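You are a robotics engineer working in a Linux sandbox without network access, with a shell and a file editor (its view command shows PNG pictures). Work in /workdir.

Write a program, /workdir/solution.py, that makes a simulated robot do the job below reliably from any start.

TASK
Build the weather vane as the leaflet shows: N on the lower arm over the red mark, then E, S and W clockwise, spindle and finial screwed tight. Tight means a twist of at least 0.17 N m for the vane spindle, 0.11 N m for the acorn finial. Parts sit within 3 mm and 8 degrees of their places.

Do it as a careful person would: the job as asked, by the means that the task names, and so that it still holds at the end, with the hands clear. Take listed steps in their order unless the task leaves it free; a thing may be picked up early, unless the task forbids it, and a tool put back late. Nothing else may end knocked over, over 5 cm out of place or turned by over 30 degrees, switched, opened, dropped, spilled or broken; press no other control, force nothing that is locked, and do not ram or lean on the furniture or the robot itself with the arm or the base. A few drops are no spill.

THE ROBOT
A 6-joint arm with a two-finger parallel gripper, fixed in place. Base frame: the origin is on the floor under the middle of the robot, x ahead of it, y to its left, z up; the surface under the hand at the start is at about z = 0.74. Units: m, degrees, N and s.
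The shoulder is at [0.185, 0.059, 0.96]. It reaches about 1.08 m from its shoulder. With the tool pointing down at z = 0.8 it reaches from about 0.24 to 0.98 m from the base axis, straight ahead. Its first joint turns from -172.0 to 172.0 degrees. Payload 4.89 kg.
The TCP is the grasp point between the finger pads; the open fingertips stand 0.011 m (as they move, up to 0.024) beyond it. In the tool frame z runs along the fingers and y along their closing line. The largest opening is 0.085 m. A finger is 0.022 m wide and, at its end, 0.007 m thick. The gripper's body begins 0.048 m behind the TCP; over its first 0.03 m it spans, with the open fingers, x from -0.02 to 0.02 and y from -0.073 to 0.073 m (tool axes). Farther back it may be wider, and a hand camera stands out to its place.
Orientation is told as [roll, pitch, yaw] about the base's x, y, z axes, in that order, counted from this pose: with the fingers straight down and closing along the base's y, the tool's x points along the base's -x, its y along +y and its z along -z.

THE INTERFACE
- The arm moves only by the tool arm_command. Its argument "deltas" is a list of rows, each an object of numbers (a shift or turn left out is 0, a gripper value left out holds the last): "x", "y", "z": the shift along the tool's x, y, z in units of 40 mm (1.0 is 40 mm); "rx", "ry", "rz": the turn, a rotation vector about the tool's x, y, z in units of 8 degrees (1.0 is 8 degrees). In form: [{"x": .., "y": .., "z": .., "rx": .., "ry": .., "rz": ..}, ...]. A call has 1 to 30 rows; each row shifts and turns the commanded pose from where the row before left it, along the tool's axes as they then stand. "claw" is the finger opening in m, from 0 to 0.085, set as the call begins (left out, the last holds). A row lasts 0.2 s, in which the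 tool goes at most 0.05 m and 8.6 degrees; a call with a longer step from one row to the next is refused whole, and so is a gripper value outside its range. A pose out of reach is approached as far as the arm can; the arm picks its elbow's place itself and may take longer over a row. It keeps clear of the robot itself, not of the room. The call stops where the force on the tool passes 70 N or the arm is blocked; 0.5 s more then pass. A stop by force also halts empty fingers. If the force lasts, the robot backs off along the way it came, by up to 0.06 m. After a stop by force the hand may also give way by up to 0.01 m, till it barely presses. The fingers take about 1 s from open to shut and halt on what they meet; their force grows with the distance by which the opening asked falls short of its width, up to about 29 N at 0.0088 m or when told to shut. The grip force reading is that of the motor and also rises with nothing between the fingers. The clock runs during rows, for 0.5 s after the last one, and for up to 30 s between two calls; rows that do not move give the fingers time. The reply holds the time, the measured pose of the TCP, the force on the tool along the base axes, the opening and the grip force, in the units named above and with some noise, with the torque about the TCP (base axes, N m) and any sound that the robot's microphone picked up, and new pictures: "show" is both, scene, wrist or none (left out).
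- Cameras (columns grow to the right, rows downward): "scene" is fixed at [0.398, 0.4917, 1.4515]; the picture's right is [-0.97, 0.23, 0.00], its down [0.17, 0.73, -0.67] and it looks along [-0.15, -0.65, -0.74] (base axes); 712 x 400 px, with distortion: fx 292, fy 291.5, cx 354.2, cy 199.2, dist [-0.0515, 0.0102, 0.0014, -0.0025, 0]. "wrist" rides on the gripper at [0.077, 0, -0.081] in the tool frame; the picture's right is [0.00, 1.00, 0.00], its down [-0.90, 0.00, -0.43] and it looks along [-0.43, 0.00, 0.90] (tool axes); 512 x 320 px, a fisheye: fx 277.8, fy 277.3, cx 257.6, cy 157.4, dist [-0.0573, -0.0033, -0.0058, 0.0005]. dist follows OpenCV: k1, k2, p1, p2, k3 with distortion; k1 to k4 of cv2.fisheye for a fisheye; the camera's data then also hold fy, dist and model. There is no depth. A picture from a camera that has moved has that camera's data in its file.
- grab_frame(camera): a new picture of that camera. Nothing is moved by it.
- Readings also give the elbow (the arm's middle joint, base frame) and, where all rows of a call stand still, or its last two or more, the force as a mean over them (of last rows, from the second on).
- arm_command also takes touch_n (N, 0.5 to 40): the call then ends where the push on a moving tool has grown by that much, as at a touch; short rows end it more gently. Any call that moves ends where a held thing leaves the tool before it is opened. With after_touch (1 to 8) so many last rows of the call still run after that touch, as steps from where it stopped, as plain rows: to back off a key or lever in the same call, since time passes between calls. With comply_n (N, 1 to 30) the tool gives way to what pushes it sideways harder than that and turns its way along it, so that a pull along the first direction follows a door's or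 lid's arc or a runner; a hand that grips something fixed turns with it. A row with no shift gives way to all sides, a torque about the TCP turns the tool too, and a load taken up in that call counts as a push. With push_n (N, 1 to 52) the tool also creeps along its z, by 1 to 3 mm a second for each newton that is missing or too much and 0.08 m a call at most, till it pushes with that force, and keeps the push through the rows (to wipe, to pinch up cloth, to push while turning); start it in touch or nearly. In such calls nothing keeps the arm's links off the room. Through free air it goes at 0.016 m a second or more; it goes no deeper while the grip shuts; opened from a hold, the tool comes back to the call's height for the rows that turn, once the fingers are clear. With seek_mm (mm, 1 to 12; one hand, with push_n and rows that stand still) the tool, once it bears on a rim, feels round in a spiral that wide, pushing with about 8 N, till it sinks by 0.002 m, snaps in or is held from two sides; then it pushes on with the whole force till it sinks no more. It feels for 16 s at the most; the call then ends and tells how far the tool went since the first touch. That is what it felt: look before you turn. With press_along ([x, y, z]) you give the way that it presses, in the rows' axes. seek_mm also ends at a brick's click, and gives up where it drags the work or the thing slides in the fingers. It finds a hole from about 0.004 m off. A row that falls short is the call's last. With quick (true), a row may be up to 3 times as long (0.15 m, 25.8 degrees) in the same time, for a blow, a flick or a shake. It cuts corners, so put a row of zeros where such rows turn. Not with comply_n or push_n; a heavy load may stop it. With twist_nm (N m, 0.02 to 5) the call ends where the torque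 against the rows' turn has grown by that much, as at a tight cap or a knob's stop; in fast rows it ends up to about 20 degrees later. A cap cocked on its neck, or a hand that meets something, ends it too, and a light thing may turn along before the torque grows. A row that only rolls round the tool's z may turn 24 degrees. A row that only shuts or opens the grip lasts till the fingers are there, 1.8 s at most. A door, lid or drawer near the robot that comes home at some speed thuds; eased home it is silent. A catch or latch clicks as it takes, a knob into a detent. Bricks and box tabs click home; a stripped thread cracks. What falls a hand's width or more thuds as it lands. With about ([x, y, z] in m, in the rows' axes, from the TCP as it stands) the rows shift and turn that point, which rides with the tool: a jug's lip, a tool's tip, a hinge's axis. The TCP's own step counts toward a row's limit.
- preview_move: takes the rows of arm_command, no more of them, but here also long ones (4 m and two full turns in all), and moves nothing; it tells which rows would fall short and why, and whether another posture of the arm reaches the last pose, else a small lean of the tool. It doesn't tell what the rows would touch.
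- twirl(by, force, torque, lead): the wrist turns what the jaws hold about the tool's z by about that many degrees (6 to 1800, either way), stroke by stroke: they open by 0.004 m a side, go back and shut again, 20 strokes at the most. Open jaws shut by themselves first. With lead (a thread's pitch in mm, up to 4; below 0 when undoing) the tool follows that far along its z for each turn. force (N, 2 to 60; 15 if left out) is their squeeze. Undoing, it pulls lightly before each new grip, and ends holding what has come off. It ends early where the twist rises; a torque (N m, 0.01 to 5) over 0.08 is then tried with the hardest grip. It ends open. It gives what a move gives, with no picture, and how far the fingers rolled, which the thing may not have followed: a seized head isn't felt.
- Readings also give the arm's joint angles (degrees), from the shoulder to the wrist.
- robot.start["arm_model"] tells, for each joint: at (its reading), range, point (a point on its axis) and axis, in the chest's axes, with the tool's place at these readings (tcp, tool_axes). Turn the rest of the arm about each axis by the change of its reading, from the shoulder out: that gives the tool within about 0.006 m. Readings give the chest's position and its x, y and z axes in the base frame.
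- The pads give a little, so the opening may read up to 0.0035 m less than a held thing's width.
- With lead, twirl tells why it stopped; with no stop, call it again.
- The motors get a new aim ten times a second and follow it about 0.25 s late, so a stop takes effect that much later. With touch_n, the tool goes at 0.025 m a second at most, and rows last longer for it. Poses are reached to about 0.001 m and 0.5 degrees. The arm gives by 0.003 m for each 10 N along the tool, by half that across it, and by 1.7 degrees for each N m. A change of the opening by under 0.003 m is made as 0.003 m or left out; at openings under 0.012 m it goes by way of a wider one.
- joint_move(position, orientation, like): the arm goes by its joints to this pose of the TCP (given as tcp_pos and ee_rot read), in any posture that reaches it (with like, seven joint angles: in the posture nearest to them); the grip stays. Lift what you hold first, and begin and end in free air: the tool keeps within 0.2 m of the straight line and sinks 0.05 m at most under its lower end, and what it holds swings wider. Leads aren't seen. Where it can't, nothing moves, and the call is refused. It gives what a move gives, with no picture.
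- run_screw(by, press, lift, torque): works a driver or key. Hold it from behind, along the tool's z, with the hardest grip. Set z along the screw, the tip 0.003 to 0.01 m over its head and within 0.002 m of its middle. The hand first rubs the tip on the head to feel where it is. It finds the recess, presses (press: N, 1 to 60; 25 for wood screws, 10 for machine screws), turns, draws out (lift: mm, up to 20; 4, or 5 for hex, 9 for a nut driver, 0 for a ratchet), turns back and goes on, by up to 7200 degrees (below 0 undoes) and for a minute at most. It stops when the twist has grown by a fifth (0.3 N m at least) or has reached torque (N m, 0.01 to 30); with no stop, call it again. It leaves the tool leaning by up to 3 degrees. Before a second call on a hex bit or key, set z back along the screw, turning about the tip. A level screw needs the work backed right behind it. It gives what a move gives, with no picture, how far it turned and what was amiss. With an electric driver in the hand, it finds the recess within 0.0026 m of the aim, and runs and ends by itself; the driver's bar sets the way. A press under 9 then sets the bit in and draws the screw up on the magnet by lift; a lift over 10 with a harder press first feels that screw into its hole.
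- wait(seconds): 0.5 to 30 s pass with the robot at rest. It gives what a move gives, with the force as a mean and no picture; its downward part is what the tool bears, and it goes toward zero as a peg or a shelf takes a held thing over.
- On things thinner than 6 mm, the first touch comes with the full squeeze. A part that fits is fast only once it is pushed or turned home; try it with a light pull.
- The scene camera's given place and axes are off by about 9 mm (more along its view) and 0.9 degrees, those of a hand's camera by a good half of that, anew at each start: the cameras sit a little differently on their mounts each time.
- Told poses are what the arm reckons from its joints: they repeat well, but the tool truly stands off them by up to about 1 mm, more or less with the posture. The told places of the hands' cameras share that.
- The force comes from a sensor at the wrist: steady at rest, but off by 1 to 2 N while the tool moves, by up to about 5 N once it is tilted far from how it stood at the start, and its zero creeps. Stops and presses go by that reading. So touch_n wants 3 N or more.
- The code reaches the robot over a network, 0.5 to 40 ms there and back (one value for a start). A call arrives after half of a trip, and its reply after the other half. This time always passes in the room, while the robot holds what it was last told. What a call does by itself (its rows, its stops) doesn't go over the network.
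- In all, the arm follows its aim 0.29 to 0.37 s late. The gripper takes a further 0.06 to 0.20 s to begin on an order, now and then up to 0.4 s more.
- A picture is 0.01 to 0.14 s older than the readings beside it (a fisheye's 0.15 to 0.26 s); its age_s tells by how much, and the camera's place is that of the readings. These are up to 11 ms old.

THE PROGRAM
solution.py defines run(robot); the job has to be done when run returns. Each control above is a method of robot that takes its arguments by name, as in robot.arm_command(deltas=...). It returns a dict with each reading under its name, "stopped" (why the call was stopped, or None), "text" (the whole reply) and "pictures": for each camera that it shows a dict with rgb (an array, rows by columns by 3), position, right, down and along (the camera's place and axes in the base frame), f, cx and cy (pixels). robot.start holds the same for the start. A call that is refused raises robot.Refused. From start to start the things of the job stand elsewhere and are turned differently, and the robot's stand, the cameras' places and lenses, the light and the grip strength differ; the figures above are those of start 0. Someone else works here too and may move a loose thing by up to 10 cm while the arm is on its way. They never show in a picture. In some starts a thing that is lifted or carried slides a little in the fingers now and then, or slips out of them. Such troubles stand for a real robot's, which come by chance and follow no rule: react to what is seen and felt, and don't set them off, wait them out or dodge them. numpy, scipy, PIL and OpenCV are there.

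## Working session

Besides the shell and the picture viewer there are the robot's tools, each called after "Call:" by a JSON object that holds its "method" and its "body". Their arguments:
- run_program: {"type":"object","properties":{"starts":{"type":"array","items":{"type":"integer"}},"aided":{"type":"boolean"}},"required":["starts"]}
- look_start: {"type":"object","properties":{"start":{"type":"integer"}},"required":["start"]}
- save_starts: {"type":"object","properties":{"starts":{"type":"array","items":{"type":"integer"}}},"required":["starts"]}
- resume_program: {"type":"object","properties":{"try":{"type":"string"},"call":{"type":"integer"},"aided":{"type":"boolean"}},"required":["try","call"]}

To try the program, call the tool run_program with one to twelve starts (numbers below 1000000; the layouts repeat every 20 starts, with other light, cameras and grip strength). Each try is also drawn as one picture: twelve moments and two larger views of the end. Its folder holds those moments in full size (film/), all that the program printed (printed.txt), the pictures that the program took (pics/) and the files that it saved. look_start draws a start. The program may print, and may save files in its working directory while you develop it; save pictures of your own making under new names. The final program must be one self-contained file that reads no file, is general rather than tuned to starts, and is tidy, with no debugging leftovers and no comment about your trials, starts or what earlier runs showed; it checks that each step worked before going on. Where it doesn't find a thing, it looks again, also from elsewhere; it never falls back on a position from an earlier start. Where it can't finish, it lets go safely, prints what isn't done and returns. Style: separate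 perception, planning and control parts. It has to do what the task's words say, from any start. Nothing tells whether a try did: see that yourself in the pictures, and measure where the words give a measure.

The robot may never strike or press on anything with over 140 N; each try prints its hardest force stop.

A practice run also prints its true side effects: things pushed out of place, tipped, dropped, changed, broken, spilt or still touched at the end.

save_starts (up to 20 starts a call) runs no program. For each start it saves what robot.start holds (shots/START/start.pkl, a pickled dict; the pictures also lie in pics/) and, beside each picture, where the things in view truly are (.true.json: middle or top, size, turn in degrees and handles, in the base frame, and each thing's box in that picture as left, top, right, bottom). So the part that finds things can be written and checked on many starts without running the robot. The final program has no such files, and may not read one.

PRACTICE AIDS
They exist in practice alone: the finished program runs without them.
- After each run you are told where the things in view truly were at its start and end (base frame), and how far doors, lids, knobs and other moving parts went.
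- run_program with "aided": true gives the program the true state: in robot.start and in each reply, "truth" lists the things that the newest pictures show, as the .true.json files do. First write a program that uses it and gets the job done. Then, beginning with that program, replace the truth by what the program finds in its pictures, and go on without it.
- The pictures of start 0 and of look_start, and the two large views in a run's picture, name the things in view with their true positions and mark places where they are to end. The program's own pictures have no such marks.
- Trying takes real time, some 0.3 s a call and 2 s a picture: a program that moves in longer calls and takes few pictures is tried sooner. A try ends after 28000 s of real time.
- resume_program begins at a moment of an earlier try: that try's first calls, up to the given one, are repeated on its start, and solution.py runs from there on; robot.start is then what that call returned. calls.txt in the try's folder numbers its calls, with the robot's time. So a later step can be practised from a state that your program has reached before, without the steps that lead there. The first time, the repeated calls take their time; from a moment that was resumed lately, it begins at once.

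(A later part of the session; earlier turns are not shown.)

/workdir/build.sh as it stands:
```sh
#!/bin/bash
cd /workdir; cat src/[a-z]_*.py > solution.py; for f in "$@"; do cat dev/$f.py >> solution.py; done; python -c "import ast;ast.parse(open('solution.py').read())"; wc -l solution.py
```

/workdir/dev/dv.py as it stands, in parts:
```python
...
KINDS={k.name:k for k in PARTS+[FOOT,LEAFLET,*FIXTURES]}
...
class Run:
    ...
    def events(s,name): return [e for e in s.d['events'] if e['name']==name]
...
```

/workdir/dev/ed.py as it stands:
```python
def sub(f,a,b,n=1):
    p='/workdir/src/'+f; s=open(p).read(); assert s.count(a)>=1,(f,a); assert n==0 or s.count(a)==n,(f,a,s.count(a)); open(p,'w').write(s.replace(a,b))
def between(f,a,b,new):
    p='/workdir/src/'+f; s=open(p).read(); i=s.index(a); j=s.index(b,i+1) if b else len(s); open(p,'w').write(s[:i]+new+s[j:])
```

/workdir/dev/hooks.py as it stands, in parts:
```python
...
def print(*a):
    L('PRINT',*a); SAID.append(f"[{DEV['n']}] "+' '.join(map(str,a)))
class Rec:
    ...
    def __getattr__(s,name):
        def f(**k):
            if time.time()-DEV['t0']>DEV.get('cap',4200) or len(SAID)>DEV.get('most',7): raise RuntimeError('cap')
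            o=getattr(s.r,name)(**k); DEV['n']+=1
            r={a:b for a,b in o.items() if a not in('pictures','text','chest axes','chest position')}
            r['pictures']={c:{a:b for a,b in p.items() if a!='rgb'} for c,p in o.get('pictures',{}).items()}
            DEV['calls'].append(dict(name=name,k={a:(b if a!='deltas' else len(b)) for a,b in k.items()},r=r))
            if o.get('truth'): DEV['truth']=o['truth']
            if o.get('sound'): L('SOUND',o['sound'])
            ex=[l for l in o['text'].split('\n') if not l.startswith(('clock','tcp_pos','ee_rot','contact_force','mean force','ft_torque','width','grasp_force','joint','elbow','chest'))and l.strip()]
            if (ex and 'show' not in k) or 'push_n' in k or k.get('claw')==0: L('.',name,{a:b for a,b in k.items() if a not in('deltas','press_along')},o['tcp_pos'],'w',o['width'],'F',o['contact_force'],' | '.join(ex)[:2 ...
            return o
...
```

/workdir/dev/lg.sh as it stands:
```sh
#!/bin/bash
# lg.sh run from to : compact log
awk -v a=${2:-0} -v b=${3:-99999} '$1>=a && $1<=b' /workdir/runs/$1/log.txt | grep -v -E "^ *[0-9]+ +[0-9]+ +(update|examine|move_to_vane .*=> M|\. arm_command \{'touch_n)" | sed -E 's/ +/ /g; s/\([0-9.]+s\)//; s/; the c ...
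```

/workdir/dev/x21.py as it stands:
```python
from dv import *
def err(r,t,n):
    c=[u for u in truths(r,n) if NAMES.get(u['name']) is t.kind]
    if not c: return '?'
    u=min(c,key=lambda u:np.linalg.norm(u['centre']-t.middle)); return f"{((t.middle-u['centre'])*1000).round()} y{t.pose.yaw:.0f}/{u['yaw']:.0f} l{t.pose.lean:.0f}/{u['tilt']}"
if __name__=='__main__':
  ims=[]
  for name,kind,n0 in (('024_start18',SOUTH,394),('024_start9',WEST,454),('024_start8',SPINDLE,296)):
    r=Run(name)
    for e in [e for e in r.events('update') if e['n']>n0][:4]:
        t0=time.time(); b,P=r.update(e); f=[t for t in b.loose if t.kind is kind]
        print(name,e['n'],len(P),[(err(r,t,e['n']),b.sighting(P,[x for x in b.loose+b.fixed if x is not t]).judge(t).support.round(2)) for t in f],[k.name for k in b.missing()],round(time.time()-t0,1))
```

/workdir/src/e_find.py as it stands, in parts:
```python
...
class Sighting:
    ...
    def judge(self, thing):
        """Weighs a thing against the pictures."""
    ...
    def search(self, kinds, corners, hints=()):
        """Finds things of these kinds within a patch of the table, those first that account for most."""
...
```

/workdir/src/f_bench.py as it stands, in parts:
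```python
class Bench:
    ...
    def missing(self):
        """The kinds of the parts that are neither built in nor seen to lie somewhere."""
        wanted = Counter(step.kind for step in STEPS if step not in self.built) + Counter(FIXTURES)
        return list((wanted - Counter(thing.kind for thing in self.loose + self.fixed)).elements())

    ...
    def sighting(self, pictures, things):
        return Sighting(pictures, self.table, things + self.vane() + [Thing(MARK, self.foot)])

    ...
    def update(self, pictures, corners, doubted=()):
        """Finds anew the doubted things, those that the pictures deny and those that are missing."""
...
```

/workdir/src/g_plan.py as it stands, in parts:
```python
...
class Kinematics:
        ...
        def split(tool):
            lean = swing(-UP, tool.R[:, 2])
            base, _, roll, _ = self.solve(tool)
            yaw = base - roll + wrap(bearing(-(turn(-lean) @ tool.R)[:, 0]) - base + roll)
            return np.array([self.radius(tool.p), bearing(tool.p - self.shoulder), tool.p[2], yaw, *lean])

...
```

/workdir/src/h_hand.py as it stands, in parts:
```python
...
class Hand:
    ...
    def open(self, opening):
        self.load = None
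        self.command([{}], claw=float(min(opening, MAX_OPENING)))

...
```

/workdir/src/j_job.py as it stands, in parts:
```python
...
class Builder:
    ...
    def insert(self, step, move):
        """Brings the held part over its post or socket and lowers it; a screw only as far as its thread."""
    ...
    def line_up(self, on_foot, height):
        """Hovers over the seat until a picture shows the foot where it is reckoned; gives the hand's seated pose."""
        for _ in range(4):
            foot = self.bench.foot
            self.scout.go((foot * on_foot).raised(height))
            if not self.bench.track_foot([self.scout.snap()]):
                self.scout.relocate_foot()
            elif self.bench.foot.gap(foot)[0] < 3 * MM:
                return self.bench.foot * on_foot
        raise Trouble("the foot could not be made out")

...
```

```bash
cd /workdir && sed -n 70,80p runs/029_start65/log.txt | cut -c1-200; cat > dev/x38.py <<'EOF'
import glob,re,collections
S=collections.defaultdict(list)
for f in sorted(glob.glob('/workdir/runs/02[3-8]_*/log.txt')):
    cur=None
    for l in open(f):
        m=re.match(r'\s*\d+\s+\d+\s+insert (.*?) M\(',l)
        if m: cur=[m.group(1),0,f[14:25],l.split()[0]]; S[cur[0]].append(cur)
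        elif cur and 'seek_mm' in l: cur[1]+=1
        elif cur and re.search(r'(complete|recover|on_vane|screw)',l): cur=None
for k,v in S.items(): print(k,sorted(collections.Counter(x[1] for x in v).items()),[(x[2],x[3]) for x in v if x[1]>2])
EOF
python3 dev/x38.py; cat runs/02[3-8]*/log.txt | grep PRINT | sed 's/.*PRINT //' | sed 's/The [a-zA-Z ]*: \(the [a-zA-Z ]* left\)/X left/' | sort | uniq -c | sort -rn | head -50
```

```text
  85   1826     track_foot [pic85] => True [foot@[644, -345, 63]y-140l0<err[-1.6, 0.1, -0.1] y-140 l0>] (0.0s)
  87   1830     . arm_command {'touch_n': 4} [0.6455, -0.3447, 0.9794] w 0.0312 F [0.5, -0.2, -1.9] stopped in row 7: the force on the tool changed by as much as was asked; the commanded pose now lies
  87   1830     feel P[644.5, -344.8, 917.1]y145.3l180 4 => False P[645.5, -344.7, 979.4]y145.3l180[0.5, -0.2, -1.9] (2.4s)
  88   1842     . arm_command {'push_n': 6, 'seek_mm': 4} [0.6454, -0.3447, 0.9191] w 0.0312 F [3.5, 0.6, 0.6] 
  89   1843     feel P[645.4, -344.7, 917.1]y145.3l180 4 => True P[645.1, -345.0, 916.3]y145.3l180[1.0, -0.1, -0.8] (1.7s)
  95   1857   track_foot [pic93 pic95] => True [foot@[645, -345, 63]y-140l0<err[-1.2, 0.4, -0.1] y-140 l0>] (0.0s)
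  95   1857   seen_on_vane small copper ball [pic93 pic95] => small copper ball@[645, -344, 159]y-140l0<err[-1.0, -0.4, -1.1] y22 l0>  (0.1s)
  95   1857   on_vane small copper ball => small copper ball@[645, -344, 159]y-140l0<err[-1.0, -0.4, -1.1] y22 l0>  (10.0s)
  95   1857 complete small brass ring
  99   1868     found small brass ring@[394, -665, 4]y-1l0<err[-0.6, -0.3, 0.0] y62 l0>
  99   1868   update [pic97 pic99] [[0.263, -0.796] [0.524, -0.536]] [small brass ring@[393, -666, 4]y-0l0<err[-1.5, -1.2, 0.0] y62 l0>] => None missing [] (0.1s)
iron skirt [(0, 27), (1, 14)] []
large copper ball [(0, 34), (1, 11), (3, 3), (10, 1)] [('027_start50', '146'), ('027_start50', '185'), ('027_start50', '237'), ('028_start65', '133')]
wide brass collar [(0, 34), (1, 4)] []
compass arm [(0, 29), (1, 42), (2, 4), (3, 1), (6, 2)] [('023_start5/', '167'), ('028_start61', '158'), ('028_start65', '253')]
iron washer [(0, 35), (1, 1)] []
spindle [(0, 34), (2, 1)] []
letter N [(0, 9), (1, 25), (3, 1), (4, 1)] [('025_start6/', '362'), ('028_start65', '461')]
letter S [(0, 9), (1, 24), (6, 1)] [('023_start13', '312')]
letter E [(0, 12), (1, 19)] []
letter W [(0, 13), (1, 20)] []
small copper ball [(0, 25), (1, 6), (2, 1)] []
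small brass ring [(0, 32), (1, 27), (2, 1)] []
vane arrow [(0, 15), (1, 12), (2, 2)] []
acorn finial [(0, 24), (1, 2)] []
     80 X left the fingers.
     26 The weather vane is built.
     10 The small copper ball: the small copper ball cannot be reached.
      8 The acorn finial: a pose was out of reach.
      7 The large copper ball: the large copper ball cannot be reached.
      5 The compass arm: the compass arm is no longer where it was.
      4 The large copper ball: the large copper ball is no longer where it was.
      4 The large copper ball: it would not go home.
      3 The acorn finial: no way to take it was found.
      2 The letter W: the fingers shut to 46 mm, not to 42 mm.
      2 The letter N: it would not go home.
      2 The iron skirt: the fingers shut to 0 mm, not to 52 mm.
      2 The compass arm: it would not go home.
      2 Not finished: the letter S was not found. Still to fit: letter S, letter E, letter W, small copper ball, small brass ring, vane arrow, small brass ring, acorn finial.
      2 Not done: fit the small copper ball, fit the small brass ring, fit the vane arrow, fit the small brass ring, fit the acorn finial.
      1 The wide brass collar: the fingers shut to 0 mm, not to 29 mm.
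      1 The letter W: the fingers shut to 0 mm, not to 42 mm.
      1 The letter S: it would not go home.
      1 The letter E: it sat too high.
      1 The large copper ball: the fingers shut to 0 mm, not to 48 mm.
      1 The iron washer: the fingers shut to 0 mm, not to 31 mm.
      1 The compass arm: the iron washer is no longer where it was.
      1 The compass arm: the fingers met something on their way down.
      1 Stopped: the small copper ball was not found.
      1 Stopped: the letter N was not found.
      1 Stopped: dev end.
      1 Not finished: the spindle was not found. Still to fit: spindle, letter N, letter S, letter E, letter W, small copper ball, small brass ring, vane arrow, small brass ring, acorn finial.
      1 Not finished: the letter W was not found. Still to fit: letter W, small copper ball, small brass ring, vane arrow, small brass ring, acorn finial.
      1 Not finished: the large copper ball could not be fitted. Still to fit: large copper ball, wide brass collar, compass arm, compass arm, iron washer, spindle, letter N, letter S, letter E, letter W, small copper ball, small brass ring, vane arrow, small brass ring, acorn finial.
      1 Not finished: the iron washer was not found. Still to fit: iron washer, spindle, letter N, letter S, letter E, letter W, small copper ball, small brass ring, vane arrow, small brass ring, acorn finial.
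      1 Not finished: the foot was lost from sight. Still to fit: iron skirt, large copper ball, wide brass collar, compass arm, compass arm, iron washer, spindle, letter N, letter S, letter E, letter W, small copper ball, small brass ring, vane arrow, small brass ring, acorn finial.
      1 Not finished: the compass arm was not found. Still to fit: compass arm, iron washer, spindle, letter N, letter S, letter E, letter W, small copper ball, small brass ring, vane arrow, small brass ring, acorn finial.
      1 Not finished: the acorn finial could not be fitted. Still to fit: acorn finial.
      1 Not done: fit the letter N, fit the letter S, fit the letter E, fit the letter W, fit the small copper ball, fit the small brass ring, fit the vane arrow, fit the small brass ring, fit the acorn finial.
```

```bash
cd /workdir && sed -i 's/        for _ in range(4):\n            hand.descend/X/' src/j_job.py && python3 - <<'EOF'
import sys; sys.path.insert(0,'dev')
from ed import *
sub('j_job.py','''        for _ in range(4):
            hand.descend''','''        for _ in range(8):
            hand.descend''')
EOF
dev/lg.sh 028_start61 145 215 210 | grep -v "update\|found"; echo; dev/lg.sh 028_start65 240 290 210 | grep -v "update\|found"
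```

```text
 146 314 track_foot [pic144 pic146] => True [foot@[632, -376, 62]y86l0<err[0.5, 0.4, -1.0] y86 l0>] 
 146 314 seen_on_vane wide brass collar [pic144 pic146] => wide brass collar@[633, -375, 83]y86l0<err[0.8, 0.4, -1.0] y-107 l0> 
 146 314 on_vane wide brass collar => wide brass collar@[633, -375, 83]y86l0<err[0.8, 0.4, -1.0] y-107 l0> 
 146 314 complete compass arm
 146 314 clear_the_way compass arm
 150 324 pick compass arm@[770, -145, 10]y56l0<err[0.2, 0.2, -0.0] y56 l0> G(P[770.2, -144.8, 765.3]y-124.5l180 w22/40 c0.3)
 152 327 last_look compass arm@[770, -145, 10]y56l0<err[0.2, 0.2, -0.0] y56 l0> pic152 => P[-0.1, 0.3, -0.0]y-0.1l0 
 154 331 feel P[770.0, -145.4, 765.3]y-124.5l180 5 => True P[770.6, -145.2, 765.2]y-124.7l180[-0.2, 0.6, 0.7] 
 157 334 . {'claw': 0.0} [0.7693, -0.145, 0.7654] w 0.022 F [-0.4, 1.1, 0.0] 
 158 336 insert compass arm M(G(P[770.2, -144.8, 765.3]y-124.5l180 w22/40 c0.3) -> P[632.5, -375.6, 831.5]y-94.3l0 s0)
 161 346 track_foot [pic161] => True [foot@[633, -375, 62]y86l0<err[0.7, 0.7, -1.0] y86 l0>] 
 163 349 feel P[632.8, -375.5, 855.3]y85.4l180 4 => False P[633.0, -375.8, 890.8]y85.4l180[-0.2, -0.2, -2.1] 
 164 366 . {'push_n': 6, 'seek_mm': 4} [0.6342, -0.3749, 0.8907] w 0.022 F [0.0, 2.0, 3.7] the tool went since the first touch: [0.0012, 0.0008, -0.0001]
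 167 370 track_foot [pic167] => True [foot@[632, -375, 62]y86l0<err[0.5, 0.7, -1.0] y86 l0>] 
 169 373 feel P[632.6, -375.7, 855.3]y85.5l180 4 => False P[631.9, -375.4, 890.9]y85.5l180[0.3, -0.1, -2.1] 
 170 390 . {'push_n': 6, 'seek_mm': 4} [0.6327, -0.3764, 0.8908] w 0.022 F [-0.1, 2.3, 3.5] the tool went since the first touch: [0.0007, -0.0008, 0.0]
 173 393 track_foot [pic173] => True [foot@[632, -375, 62]y86l0<err[0.4, 0.6, -1.0] y86 l0>] 
 179 400 feel P[631.8, -375.6, 855.3]y85.8l180 4 => False P[631.9, -375.3, 890.8]y85.8l180[-0.1, 0.7, -2.1] 
 180 417 . {'push_n': 6, 'seek_mm': 4} [0.6331, -0.3744, 0.8907] w 0.022 F [0.0, 1.4, 3.6] the tool went since the first touch: [0.001, 0.001, 0.0]
 181 418 PRINT The compass arm: it would not go home.
 181 418 recover compass arm
 181 418 put_back
 181 418 put_down M(G(P[633.6, -374.8, 913.3]y85.9l180 w22/40 c0.0) -> P[405.6, -440.9, 740.0]y-94.1l0 s0)
 183 425 feel P[405.6, -440.9, 761.3]y85.9l180 3.5 => False P[405.7, -440.3, 781.8]y85.9l180[0.0, -0.2, -3.2] 
 185 428 complete compass arm
 185 428 clear_the_way compass arm
 193 445 pick compass arm@[402, -521, 17]y85l4<err[0.4, 0.8, -0.0] y-95 l4> G(P[402.6, -521.6, 772.3]y84.8l180 w22/40 c0.1)
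 195 450 last_look compass arm@[402, -521, 17]y85l4<err[0.4, 0.8, -0.0] y-95 l4> pic195 => P[0.3, 0.4, -0.0]y0.0l0 
 197 454 feel P[402.9, -521.3, 772.3]y84.8l180 5 => True P[403.1, -521.7, 772.5]y85.0l180[0.2, 0.0, 0.4] 
 198 456 . {'claw': 0.0} [0.403, -0.5218, 0.7713] w 0.022 F [-0.2, 0.4, 0.6] 
 199 458 insert compass arm M(G(P[402.6, -521.6, 772.3]y84.8l180 w22/40 c0.1) -> P[632.4, -375.4, 831.5]y85.7l0 s0)
 201 463 track_foot [pic201] => True [foot@[632, -375, 62]y86l0<err[0.4, 1.0, -1.0] y86 l0>] 
 207 471 feel P[631.8, -376.1, 855.3]y85.8l177 4 => True P[632.4, -376.5, 856.0]y85.8l177[-0.4, 0.6, -2.0] 
 213 481 track_foot [pic211 pic213] => True [foot@[633, -376, 62]y86l0<err[1.0, 0.2, -1.0] y86 l0>] 
 213 481 seen_on_vane compass arm [pic211 pic213] => compass arm@[633, -376, 101]y86l0<err[1.0, 0.5, -0.7] y-94 l0> 
 213 481 on_vane compass arm => compass arm@[633, -376, 101]y86l0<err[1.0, 0.5, -0.7] y-94 l0> 
 213 481 complete compass arm
 213 481 clear_the_way compass arm

 243 612 pick compass arm@[868, -360, 22]y27l17<err[0.0, 0.2, 0.1] y-153 l15> G(P[867.7, -358.2, 777.6]y-151.9l180 w22/40 c1.9)
 245 615 last_look compass arm@[868, -360, 22]y27l17<err[0.0, 0.2, 0.1] y-153 l15> pic245 => P[-0.3, -1.2, -0.0]y0.1l0 
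 247 620 feel P[867.7, -358.5, 777.6]y-151.9l180 5 => True P[867.2, -358.7, 778.4]y-151.7l180[0.3, -0.2, 1.3] 
 252 624 . {'claw': 0.0} [0.8688, -0.3583, 0.7772] w 0.0232 F [0.7, -0.1, 1.3] 
 253 626 insert compass arm M(G(P[867.7, -358.2, 777.6]y-151.9l180 w22/40 c1.9) -> P[643.0, -348.7, 832.4]y40.2l0 s0)
 255 632 track_foot [pic255] => True [foot@[643, -349, 63]y-140l0<err[-1.5, 0.3, -0.1] y-140 l0>] 
 261 640 feel P[643.1, -347.5, 856.1]y-139.8l175 4 => False P[643.7, -347.8, 874.7]y-139.8l175[1.4, 0.0, -2.1] 
 262 644 . {'push_n': 6, 'seek_mm': 4} [0.6459, -0.3477, 0.8684] w 0.0228 F [1.0, -0.3, -0.4] the tool went since the first touch: [0.0021, 0.0001, -0.0061] | it sank and bears again, or is held from two sides
 263 645 feel P[645.9, -347.7, 856.1]y-138.7l175 4 => False P[645.9, -347.7, 868.4]y-138.7l175[0.7, 0.0, -1.5] 
 264 650 . {'push_n': 6, 'seek_mm': 4} [0.646, -0.3476, 0.8681] w 0.0228 F [0.2, -0.2, -1.0] the tool went since the first touch: [0.0001, 0.0001, -0.0003] | it sank and bears again, or is held from two sides
 267 653 track_foot [pic267] => True [foot@[643, -349, 63]y-140l0<err[-1.3, 0.2, -0.1] y-140 l0>] 
 272 660 feel P[644.2, -347.8, 856.1]y-139.8l175 4 => False P[644.5, -347.7, 874.7]y-139.8l175[1.1, -0.4, -2.5] 
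 273 664 . {'push_n': 6, 'seek_mm': 4} [0.6458, -0.3477, 0.8684] w 0.0224 F [1.4, -0.1, -1.3] the tool went since the first touch: [0.001, 0.0001, -0.0057] | it sank and bears again, or is held from two sides
 274 665 feel P[645.8, -347.7, 856.1]y-139.0l175 4 => False P[645.8, -347.7, 868.3]y-139.0l175[1.3, 0.1, -2.2] 
 275 670 . {'push_n': 6, 'seek_mm': 4} [0.6469, -0.3476, 0.8678] w 0.0224 F [4.0, 0.1, -1.6] the tool went since the first touch: [0.0011, 0.0003, -0.0003] | it sank and bears again, or is held from two sides
 278 673 track_foot [pic278] => True [foot@[644, -349, 63]y-140l0<err[-1.4, -0.7, -0.1] y-140 l0>] 
 280 677 feel P[644.4, -347.6, 856.1]y-140.0l175 4 => False P[645.1, -348.0, 874.7]y-140.0l175[0.8, 0.1, -2.3] 
 281 682 . {'push_n': 6, 'seek_mm': 4} [0.6466, -0.3473, 0.8676] w 0.0224 F [1.7, -0.3, -1.0] the tool went since the first touch: [0.0017, 0.0005, -0.0072] | it sank and bears again, or is held from two sides
 282 683 feel P[646.6, -347.3, 856.1]y-139.3l176 4 => False P[646.6, -347.3, 867.5]y-139.3l176[1.4, 0.0, -1.8] 
 283 688 . {'push_n': 6, 'seek_mm': 4} [0.6463, -0.3473, 0.8669] w 0.0224 F [1.3, -0.4, -1.0] the tool went since the first touch: [-0.0003, 0.0, -0.0005] | it sank and bears again, or is held from two sides
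 284 690 PRINT The compass arm: it would not go home.
 284 690 recover compass arm
 284 690 put_back
 284 690 put_down M(G(P[646.2, -347.9, 916.1]y-139.5l176 w22/40 c0.0) -> P[392.4, -486.8, 740.0]y-139.4l0 s3)
 287 704 feel P[391.1, -487.9, 768.2]y40.6l175 3.5 => True P[390.9, -487.7, 768.4]y40.6l175[-0.1, 0.6, -1.9] 
 289 708 complete compass arm
 289 708 clear_the_way compass arm
```

```bash
cd /workdir && grep -n "PRINT" runs/027_start52/log.txt | cut -c1-150; cd dev; cat > x39.py <<'EOF'
from x21 import *
r=Run(sys.argv[1]); kind=KINDS[sys.argv[2]]; n0=int(sys.argv[3])
for e in [e for e in r.events('update') if e['n']>n0][:int(sys.argv[4])]:
    t0=time.time(); b,P=r.update(e); f=[t for t in b.loose if t.kind is kind]
    print(e['n'],len(P),[(err(r,t,e['n']),b.sighting(P,[x for x in b.loose+b.fixed if x is not t]).judge(t).support.round(2)) for t in f],[k.name for k in b.missing()],round(time.time()-t0,1))
EOF
export OMP_NUM_THREADS=1; n=$(grep "PRINT" ../runs/027_start52/log.txt | grep "letter N" | head -1 | awk '{print $1}'); python3 x39.py 027_start52 "letter N" $n 4
```

```text
58:  96    215 PRINT The large copper ball: the fingers shut to 0 mm, not to 48 mm.
230: 337    845 PRINT The letter N: the letter N left the fingers.
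306: 485   1152 PRINT Stopped: the letter N was not found.
308: 486   1154 PRINT Not done: fit the letter N, fit the letter S, fit the letter E, fit the letter W, fit the small copper ball, fit the small brass
345 3 [('[-0. -1.  0.] y106/106 l0/0', np.float64(0.95))] [] 1.0
349 2 [('[-1. -0.  0.] y105/106 l0/0', np.float64(0.9))] [] 0.4
355 3 [('[-0. -0.  1.] y106/106 l0/0', np.float64(0.97))] [] 0.4
359 2 [('[-1. -1.  0.] y105/106 l0/0', np.float64(0.9))] [] 0.5
```

```bash
cd /workdir && sed -i "s/DEV.get('most',7)/DEV.get('most',14)/" dev/hooks.py && ./build.sh hooks
```

```text
2361 solution.py
```

Call:
{"method": "run_program", "body": {"starts": [66,67,68,69,70,71,72,73], "aided": true}}

```text
start 66: the program ran to its end; ended at 1560 s after 571 calls; force stops 0; side effects: none; picture: runs/030_start66/film.png
truly, at the start (base frame, m): vane foot middle [0.595, -0.295, 0.803], turned -135.0 degrees; iron skirt middle [0.285, -0.443, 0.751], turned 7.0 degrees; large copper ball middle [0.384, -0.62, 0.761], turned 50.0 degrees; wide brass collar middle [0.656, -0.372, 0.748], turned -46.0 degrees; compass arm middle [0.782, -0.163, 0.757], turned -162.0 degrees; compass arm middle [0.958, -0.184, 0.75], turned -122.0 degrees; iron washer middle [0.253, -0.368, 0.744], turned 49.0 degrees; small copper ball middle [0.457, -0.259, 0.754], turned 101.0 degrees; small brass ring middle [0.421, -0.343, 0.744], turned -23.0 degrees; vane arrow middle [0.482, -0.466, 0.768], turned -45.0 degrees; small brass ring middle [0.598, -0.515, 0.744], turned -99.0 degrees; east letter middle [0.788, 0.026, 0.78], turned -135.0 degrees; north letter middle [0.739, -0.024, 0.78], turned -135.0 degrees; west letter middle [0.689, -0.073, 0.78],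 turned -135.0 degrees; south letter middle [0.639, -0.122, 0.78], turned -135.0 degrees; vane spindle middle [0.222, -0.572, 0.794], turned -145.0 degrees
truly, at the end (base frame, m): vane foot middle [0.594, -0.296, 0.803], turned -135.0 degrees; iron skirt middle [0.594, -0.296, 0.763], turned 38.0 degrees; large copper ball middle [0.594, -0.296, 0.795], turned 78.0 degrees; compass arm middle [0.593, -0.296, 0.842], turned -135.0 degrees; compass arm middle [0.594, -0.296, 0.85], turned 135.0 degrees; iron washer middle [0.594, -0.297, 0.852], turned 81.0 degrees; small copper ball middle [0.593, -0.296, 0.9], turned 86.0 degrees; small brass ring middle [0.593, -0.296, 0.918], turned -8.0 degrees; vane arrow middle [0.579, -0.311, 0.95], turned -135.0 degrees; small brass ring middle [0.594, -0.296, 0.95], turned -21.0 degrees; east letter middle [0.519, -0.222, 0.876], turned -45.0 degrees; north letter middle [0.52, -0.37, 0.868], turned -135.0 degrees; west letter middle [0.667, -0.37, 0.876], turned -45.0 degrees; south letter middle [0.668, -0.221, 0.868], turned -134.0 degrees; vane spindle middle [0.594, -0.296, 0.909], turned -120.0 degrees; acorn finial middle [0.594, -0.296, 0.975], turned 96.0 degrees
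built 16 calls 571 pics 158 2108s; [571] The weather vane is built.

start 67: the program ran to its end; ended at 1577 s after 546 calls; force stops 0; side effects: none; picture: runs/030_start67/film.png
truly, at the start (base frame, m): vane foot middle [0.605, -0.5, 0.803], turned 139.0 degrees; iron skirt middle [0.647, -0.338, 0.751], turned -173.0 degrees; large copper ball middle [0.246, -0.727, 0.761], turned 47.0 degrees; wide brass collar middle [0.55, -0.306, 0.748], turned -116.0 degrees; compass arm middle [0.915, -0.13, 0.757], turned -128.0 degrees; compass arm middle [0.909, -0.276, 0.762], turned -132.0 degrees; iron washer middle [0.648, -0.209, 0.744], turned 128.0 degrees; small copper ball middle [0.491, -0.344, 0.754], turned -4.0 degrees; small brass ring middle [0.312, -0.697, 0.744], turned 123.0 degrees; vane arrow middle [0.459, -0.632, 0.768], turned 96.0 degrees; small brass ring middle [0.713, -0.433, 0.744], turned -33.0 degrees; east letter middle [0.762, -0.002, 0.78], turned -137.0 degrees; north letter middle [0.711, -0.05, 0.78], turned -137.0 degrees; west letter middle [0.661, -0.098, 0.78], turned -137.0 degrees; south letter middle [0.61, -0.146, 0.78], turned -137.0 degrees; vane spindle middle [0.272, -0.568, 0.794], turned -152.0 degrees
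truly, at the end (base frame, m): vane foot middle [0.605, -0.501, 0.803], turned 139.0 degrees; iron skirt middle [0.605, -0.501, 0.763], turned -178.0 degrees; large copper ball middle [0.604, -0.501, 0.795], turned 81.0 degrees; wide brass collar middle [0.604, -0.501, 0.823], turned -116.0 degrees; compass arm middle [0.605, -0.501, 0.85], turned 48.0 degrees; compass arm middle [0.605, -0.501, 0.842], turned 139.0 degrees; iron washer middle [0.604, -0.501, 0.852], turned 98.0 degrees; small copper ball middle [0.604, -0.501, 0.9], turned 0.0 degrees; small brass ring middle [0.604, -0.501, 0.95], turned 141.0 degrees; vane arrow middle [0.588, -0.487, 0.95], turned 140.0 degrees; small brass ring middle [0.605, -0.501, 0.918], turned -44.0 degrees; east letter middle [0.674, -0.422, 0.876], turned -131.0 degrees; north letter middle [0.526, -0.431, 0.868], turned 139.0 degrees; west letter middle [0.535, -0.579, 0.876], turned -131.0 degrees; south letter middle [0.684, -0.57, 0.868], turned 139.0 degrees; vane spindle middle [0.605, -0.501, 0.909], turned -133.0 degrees
built 16 calls 546 pics 150 2282s; [546] The weather vane is built.

start 68: the program ran to its end; ended at 1783 s after 656 calls; force stops 0; side effects: none; picture: runs/030_start68/film.png
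truly, at the start (base frame, m): vane foot middle [0.59, -0.409, 0.803], turned 108.0 degrees; iron skirt middle [0.356, -0.512, 0.751], turned -136.0 degrees; large copper ball middle [0.402, -0.784, 0.761], turned 57.0 degrees; wide brass collar middle [0.469, -0.333, 0.748], turned -25.0 degrees; compass arm middle [0.834, -0.144, 0.75], turned -149.0 degrees; compass arm middle [0.789, 0.058, 0.75], turned -140.0 degrees; iron washer middle [0.672, -0.304, 0.744], turned -60.0 degrees; small copper ball middle [0.273, -0.702, 0.754], turned 73.0 degrees; small brass ring middle [0.656, -0.555, 0.744], turned 66.0 degrees; vane arrow middle [0.658, -0.608, 0.749], turned -122.0 degrees; small brass ring middle [0.493, -0.556, 0.744], turned 70.0 degrees; east letter middle [0.82, -0.038, 0.78], turned -140.0 degrees; north letter middle [0.766, -0.084, 0.78], turned -140.0 degrees; west letter middle [0.712, -0.129, 0.78], turned -140.0 degrees; south letter middle [0.659, -0.174, 0.78], turned -140.0 degrees; vane spindle middle [0.435, -0.537, 0.794], turned -123.0 degrees
truly, at the end (base frame, m): vane foot middle [0.59, -0.409, 0.803], turned 107.0 degrees; iron skirt middle [0.591, -0.409, 0.763], turned -98.0 degrees; large copper ball middle [0.591, -0.409, 0.795], turned 88.0 degrees; compass arm middle [0.59, -0.409, 0.842], turned 108.0 degrees; compass arm middle [0.59, -0.409, 0.85], turned -163.0 degrees; iron washer middle [0.59, -0.408, 0.852], turned -76.0 degrees; small copper ball middle [0.59, -0.409, 0.9], turned 117.0 degrees; small brass ring middle [0.59, -0.409, 0.95], turned 98.0 degrees; vane arrow middle [0.584, -0.389, 0.95], turned 107.0 degrees; small brass ring middle [0.59, -0.409, 0.918], turned 65.0 degrees; east letter middle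 [0.69, -0.378, 0.876], turned -163.0 degrees; north letter middle [0.558, -0.309, 0.868], turned 107.0 degrees; west letter middle [0.49, -0.44, 0.876], turned -163.0 degrees; south letter middle [0.622, -0.509, 0.868], turned 108.0 degrees; vane spindle middle [0.59, -0.409, 0.909], turned -128.0 degrees; acorn finial middle [0.59, -0.409, 0.975], turned -113.0 degrees
built 16 calls 656 pics 171 2271s; [656] The weather vane is built.

start 69: the program ran to its end; ended at 1507 s after 561 calls; force stops 0; side effects: none; picture: runs/030_start69/film.png
truly, at the start (base frame, m): vane foot middle [0.537, -0.492, 0.803], turned 136.0 degrees; iron skirt middle [0.603, -0.307, 0.751], turned 152.0 degrees; large copper ball middle [0.439, -0.381, 0.761], turned 118.0 degrees; wide brass collar middle [0.262, -0.799, 0.748], turned -52.0 degrees; compass arm middle [0.822, -0.229, 0.75], turned -127.0 degrees; compass arm middle [0.951, -0.388, 0.752], turned 167.0 degrees; iron washer middle [0.37, -0.557, 0.744], turned 175.0 degrees; small copper ball middle [0.581, -0.613, 0.754], turned 73.0 degrees; small brass ring middle [0.405, -0.759, 0.744], turned 152.0 degrees; vane arrow middle [0.424, -0.757, 0.768], turned 134.0 degrees; small brass ring middle [0.699, -0.407, 0.744], turned 141.0 degrees; east letter middle [0.804, -0.089, 0.78], turned -136.0 degrees; north letter middle [0.754, -0.138, 0.78], turned -136.0 degrees; west letter middle [0.704, -0.187, 0.78], turned -136.0 degrees; south letter middle [0.654, -0.236, 0.78], turned -136.0 degrees; vane spindle middle [0.369, -0.828, 0.794], turned -128.0 degrees
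truly, at the end (base frame, m): vane foot middle [0.538, -0.492, 0.803], turned 136.0 degrees; iron skirt middle [0.537, -0.492, 0.763], turned -174.0 degrees; large copper ball middle [0.538, -0.492, 0.795], turned 117.0 degrees; compass arm middle [0.537, -0.492, 0.842], turned 136.0 degrees; compass arm middle [0.538, -0.492, 0.85], turned 46.0 degrees; iron washer middle [0.537, -0.492, 0.852], turned -171.0 degrees; small copper ball middle [0.537, -0.492, 0.9], turned 53.0 degrees; small brass ring middle [0.537, -0.492, 0.95], turned 166.0 degrees; vane arrow middle [0.523, -0.477, 0.95], turned 135.0 degrees; east letter middle [0.611, -0.417, 0.876], turned -134.0 degrees; north letter middle [0.463, -0.419, 0.868], turned 136.0 degrees; west letter middle [0.464, -0.567, 0.876], turned -134.0 degrees; south letter middle [0.613, -0.565, 0.868], turned 136.0 degrees; vane spindle middle [0.538, -0.492, 0.909], turned -133.0 degrees; acorn finial middle [0.538, -0.492, 0.975], turned 45.0 degrees
built 16 calls 561 pics 154 1986s; [561] The weather vane is built.

start 70: the program ran to its end; ended at 1506 s after 551 calls; force stops 0; side effects: none; picture: runs/030_start70/film.png
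truly, at the start (base frame, m): vane foot middle [0.512, -0.406, 0.803], turned 52.0 degrees; iron skirt middle [0.16, -0.538, 0.751], turned -105.0 degrees; large copper ball middle [0.268, -0.69, 0.761], turned 20.0 degrees; wide brass collar middle [0.366, -0.347, 0.748], turned -163.0 degrees; compass arm middle [0.673, -0.14, 0.762], turned -135.0 degrees; compass arm middle [0.8, -0.236, 0.757], turned 113.0 degrees; iron washer middle [0.439, -0.298, 0.744], turned -95.0 degrees; small copper ball middle [0.416, -0.559, 0.754], turned -105.0 degrees; small brass ring middle [0.207, -0.601, 0.744], turned 174.0 degrees; vane arrow middle [0.231, -0.347, 0.768], turned 54.0 degrees; small brass ring middle [0.461, -0.621, 0.744], turned 27.0 degrees; east letter middle [0.65, -0.063, 0.78], turned -139.0 degrees; north letter middle [0.597, -0.109, 0.78], turned -139.0 degrees; west letter middle [0.544, -0.155, 0.78], turned -139.0 degrees; south letter middle [0.491, -0.2, 0.78], turned -139.0 degrees; vane spindle middle [0.113, -0.667, 0.794], turned -157.0 degrees
truly, at the end (base frame, m): vane foot middle [0.512, -0.406, 0.803], turned 52.0 degrees; iron skirt middle [0.512, -0.405, 0.763], turned -61.0 degrees; large copper ball middle [0.513, -0.406, 0.795], turned 69.0 degrees; compass arm middle [0.512, -0.406, 0.842], turned 52.0 degrees; compass arm middle [0.512, -0.406, 0.85], turned 142.0 degrees; iron washer middle [0.512, -0.405, 0.852], turned 149.0 degrees; small copper ball middle [0.512, -0.406, 0.9], turned -91.0 degrees; small brass ring middle [0.512, -0.406, 0.95], turned 164.0 degrees; vane arrow middle [0.524, -0.389, 0.95], turned 52.0 degrees; east letter middle [0.594, -0.471, 0.876], turned 142.0 degrees; north letter middle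 [0.577, -0.323, 0.868], turned 52.0 degrees; west letter middle [0.43, -0.341, 0.876], turned 142.0 degrees; south letter middle [0.448, -0.488, 0.868], turned 52.0 degrees; vane spindle middle [0.512, -0.406, 0.909], turned -137.0 degrees; acorn finial middle [0.512, -0.406, 0.975], turned 178.0 degrees
built 16 calls 551 pics 157 1991s; [551] The weather vane is built.

start 71: the program ran to its end; ended at 1723 s after 626 calls; force stops 0; side effects: none; picture: runs/030_start71/film.png
truly, at the start (base frame, m): vane foot middle [0.498, -0.357, 0.803], turned 22.0 degrees; iron skirt middle [0.327, -0.424, 0.751], turned -154.0 degrees; large copper ball middle [0.168, -0.464, 0.761], turned -6.0 degrees; wide brass collar middle [0.296, -0.348, 0.748], turned 51.0 degrees; compass arm middle [0.678, -0.124, 0.76], turned 46.0 degrees; compass arm middle [0.695, -0.239, 0.762], turned -121.0 degrees; iron washer middle [0.426, -0.467, 0.744], turned -149.0 degrees; small copper ball middle [0.312, -0.257, 0.754], turned 60.0 degrees; small brass ring middle [0.285, -0.519, 0.744], turned -67.0 degrees; vane arrow middle [0.025, -0.633, 0.768], turned 128.0 degrees; small brass ring middle [0.194, -0.402, 0.744], turned 26.0 degrees; east letter middle [0.518, -0.039, 0.78], turned -130.0 degrees; north letter middle [0.473, -0.092, 0.78], turned -130.0 degrees; west letter middle [0.427, -0.146, 0.78], turned -130.0 degrees; south letter middle [0.382, -0.199, 0.78], turned -130.0 degrees; vane spindle middle [0.243, -0.684, 0.794], turned -154.0 degrees
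truly, at the end (base frame, m): vane foot middle [0.497, -0.357, 0.803], turned 22.0 degrees; iron skirt middle [0.497, -0.357, 0.763], turned -130.0 degrees; large copper ball middle [0.497, -0.357, 0.795], turned 29.0 degrees; compass arm middle [0.497, -0.357, 0.85], turned -69.0 degrees; compass arm middle [0.497, -0.357, 0.842], turned 21.0 degrees; iron washer middle [0.497, -0.357, 0.852], turned 95.0 degrees; small copper ball middle [0.497, -0.357, 0.9], turned 67.0 degrees; vane arrow middle [0.517, -0.35, 0.95], turned 20.0 degrees; small brass ring middle [0.497, -0.357, 0.95], turned 107.0 degrees; east letter middle [0.535, -0.455, 0.876], turned 112.0 degrees; north letter middle [0.595, -0.319, 0.868], turned 21.0 degrees; west letter middle [0.459, -0.259, 0.876], turned 112.0 degrees; south letter middle [0.4, -0.395, 0.868], turned 21.0 degrees; vane spindle middle [0.497, -0.357, 0.909], turned -145.0 degrees; acorn finial middle [0.497, -0.357, 0.975], turned -105.0 degrees; letter block middle [0.45, -0.119, 0.752], turned -130.0 degrees
built 16 calls 626 pics 172 2358s; [92] The iron skirt: the iron skirt left the fingers. / [626] The weather vane is built.

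start 72: the program ran to its end; ended at 1634 s after 589 calls; force stops 0; side effects: none; picture: runs/030_start72/film.png
truly, at the start (base frame, m): vane foot middle [0.677, -0.457, 0.803], turned 45.0 degrees; iron skirt middle [0.449, -0.427, 0.751], turned 57.0 degrees; large copper ball middle [0.339, -0.8, 0.761], turned 144.0 degrees; wide brass collar middle [0.414, -0.59, 0.748], turned -62.0 degrees; compass arm middle [0.836, -0.322, 0.762], turned -142.0 degrees; compass arm middle [0.782, -0.243, 0.75], turned 50.0 degrees; iron washer middle [0.601, -0.282, 0.744], turned -164.0 degrees; small copper ball middle [0.492, -0.542, 0.754], turned 62.0 degrees; small brass ring middle [0.199, -0.61, 0.744], turned 98.0 degrees; vane arrow middle [0.577, -0.785, 0.768], turned -1.0 degrees; small brass ring middle [0.333, -0.504, 0.744], turned -124.0 degrees; east letter middle [0.825, -0.085, 0.78], turned -146.0 degrees; north letter middle [0.768, -0.124, 0.78], turned -146.0 degrees; west letter middle [0.71, -0.164, 0.78], turned -146.0 degrees; south letter middle [0.652, -0.203, 0.78], turned -146.0 degrees; vane spindle middle [0.393, -0.747, 0.794], turned -132.0 degrees
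truly, at the end (base frame, m): vane foot middle [0.678, -0.457, 0.803], turned 45.0 degrees; iron skirt middle [0.677, -0.456, 0.763], turned 75.0 degrees; large copper ball middle [0.678, -0.457, 0.795], turned 170.0 degrees; compass arm middle [0.678, -0.457, 0.842], turned 45.0 degrees; compass arm middle [0.678, -0.457, 0.85], turned -46.0 degrees; iron washer middle [0.678, -0.456, 0.852], turned -179.0 degrees; small copper ball middle [0.678, -0.457, 0.9], turned 77.0 degrees; small brass ring middle [0.678, -0.457, 0.95], turned 81.0 degrees; vane arrow middle [0.693, -0.442, 0.95], turned 44.0 degrees; small brass ring middle [0.677, -0.457, 0.918], turned -114.0 degrees; east letter middle [0.751, -0.532, 0.876], turned 134.0 degrees; north letter middle [0.752, -0.383, 0.868], turned 44.0 degrees; west letter middle [0.604, -0.382, 0.876], turned 134.0 degrees; south letter middle [0.603, -0.531, 0.868], turned 45.0 degrees; vane spindle middle [0.678, -0.457, 0.909], turned -124.0 degrees; acorn finial middle [0.678, -0.457, 0.975], turned -4.0 degrees
built 16 calls 589 pics 162 2271s; [448] The small brass ring: the fingers shut to 0 mm, not to 20 mm. / [589] The weather vane is built.

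start 73: the program ran to its end; ended at 1827 s after 645 calls; force stops 0; side effects: none; picture: runs/030_start73/film.png
truly, at the start (base frame, m): vane foot middle [0.521, -0.355, 0.803], turned -25.0 degrees; iron skirt middle [0.474, -0.164, 0.751], turned 72.0 degrees; large copper ball middle [0.394, -0.288, 0.761], turned -29.0 degrees; wide brass collar middle [0.313, -0.444, 0.748], turned -12.0 degrees; compass arm middle [0.967, -0.108, 0.757], turned -151.0 degrees; compass arm middle [0.877, -0.232, 0.762], turned -150.0 degrees; iron washer middle [0.634, -0.46, 0.744], turned 94.0 degrees; small copper ball middle [0.419, -0.484, 0.754], turned -132.0 degrees; small brass ring middle [0.627, -0.536, 0.744], turned 56.0 degrees; vane arrow middle [0.429, -0.738, 0.769], turned -73.0 degrees; small brass ring middle [0.305, -0.373, 0.744], turned 37.0 degrees; east letter middle [0.805, -0.086, 0.78], turned -145.0 degrees; north letter middle [0.748, -0.126, 0.78], turned -145.0 degrees; west letter middle [0.691, -0.167, 0.78], turned -145.0 degrees; south letter middle [0.634, -0.207, 0.78], turned -145.0 degrees; vane spindle middle [0.24, -0.663, 0.794], turned -98.0 degrees
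truly, at the end (base frame, m): vane foot middle [0.518, -0.358, 0.803], turned -24.0 degrees; iron skirt middle [0.518, -0.358, 0.763], turned 66.0 degrees; large copper ball middle [0.517, -0.358, 0.795], turned -19.0 degrees; compass arm middle [0.518, -0.359, 0.85], turned 66.0 degrees; compass arm middle [0.517, -0.358, 0.842], turned 157.0 degrees; iron washer middle [0.517, -0.358, 0.852], turned 70.0 degrees; small copper ball middle [0.518, -0.358, 0.9], turned -146.0 degrees; small brass ring middle [0.518, -0.358, 0.918], turned 56.0 degrees; vane arrow middle [0.536, -0.367, 0.95], turned -24.0 degrees; small brass ring middle [0.518, -0.358, 0.95], turned 56.0 degrees; east letter middle [0.475, -0.455, 0.876], turned 66.0 degrees; north letter middle [0.614, -0.4, 0.868], turned -24.0 degrees; west letter middle [0.559, -0.262, 0.876], turned 65.0 degrees; south letter middle [0.421, -0.317, 0.868], turned -24.0 degrees; vane spindle middle [0.518, -0.358, 0.909], turned -86.0 degrees; acorn finial middle [0.518, -0.358, 0.975], turned -131.0 degrees
built 16 calls 645 pics 173 2569s; [85] The iron skirt: the iron skirt left the fingers. / [396] The letter E: the letter E left the fingers. / [645] The weather vane is built.
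```

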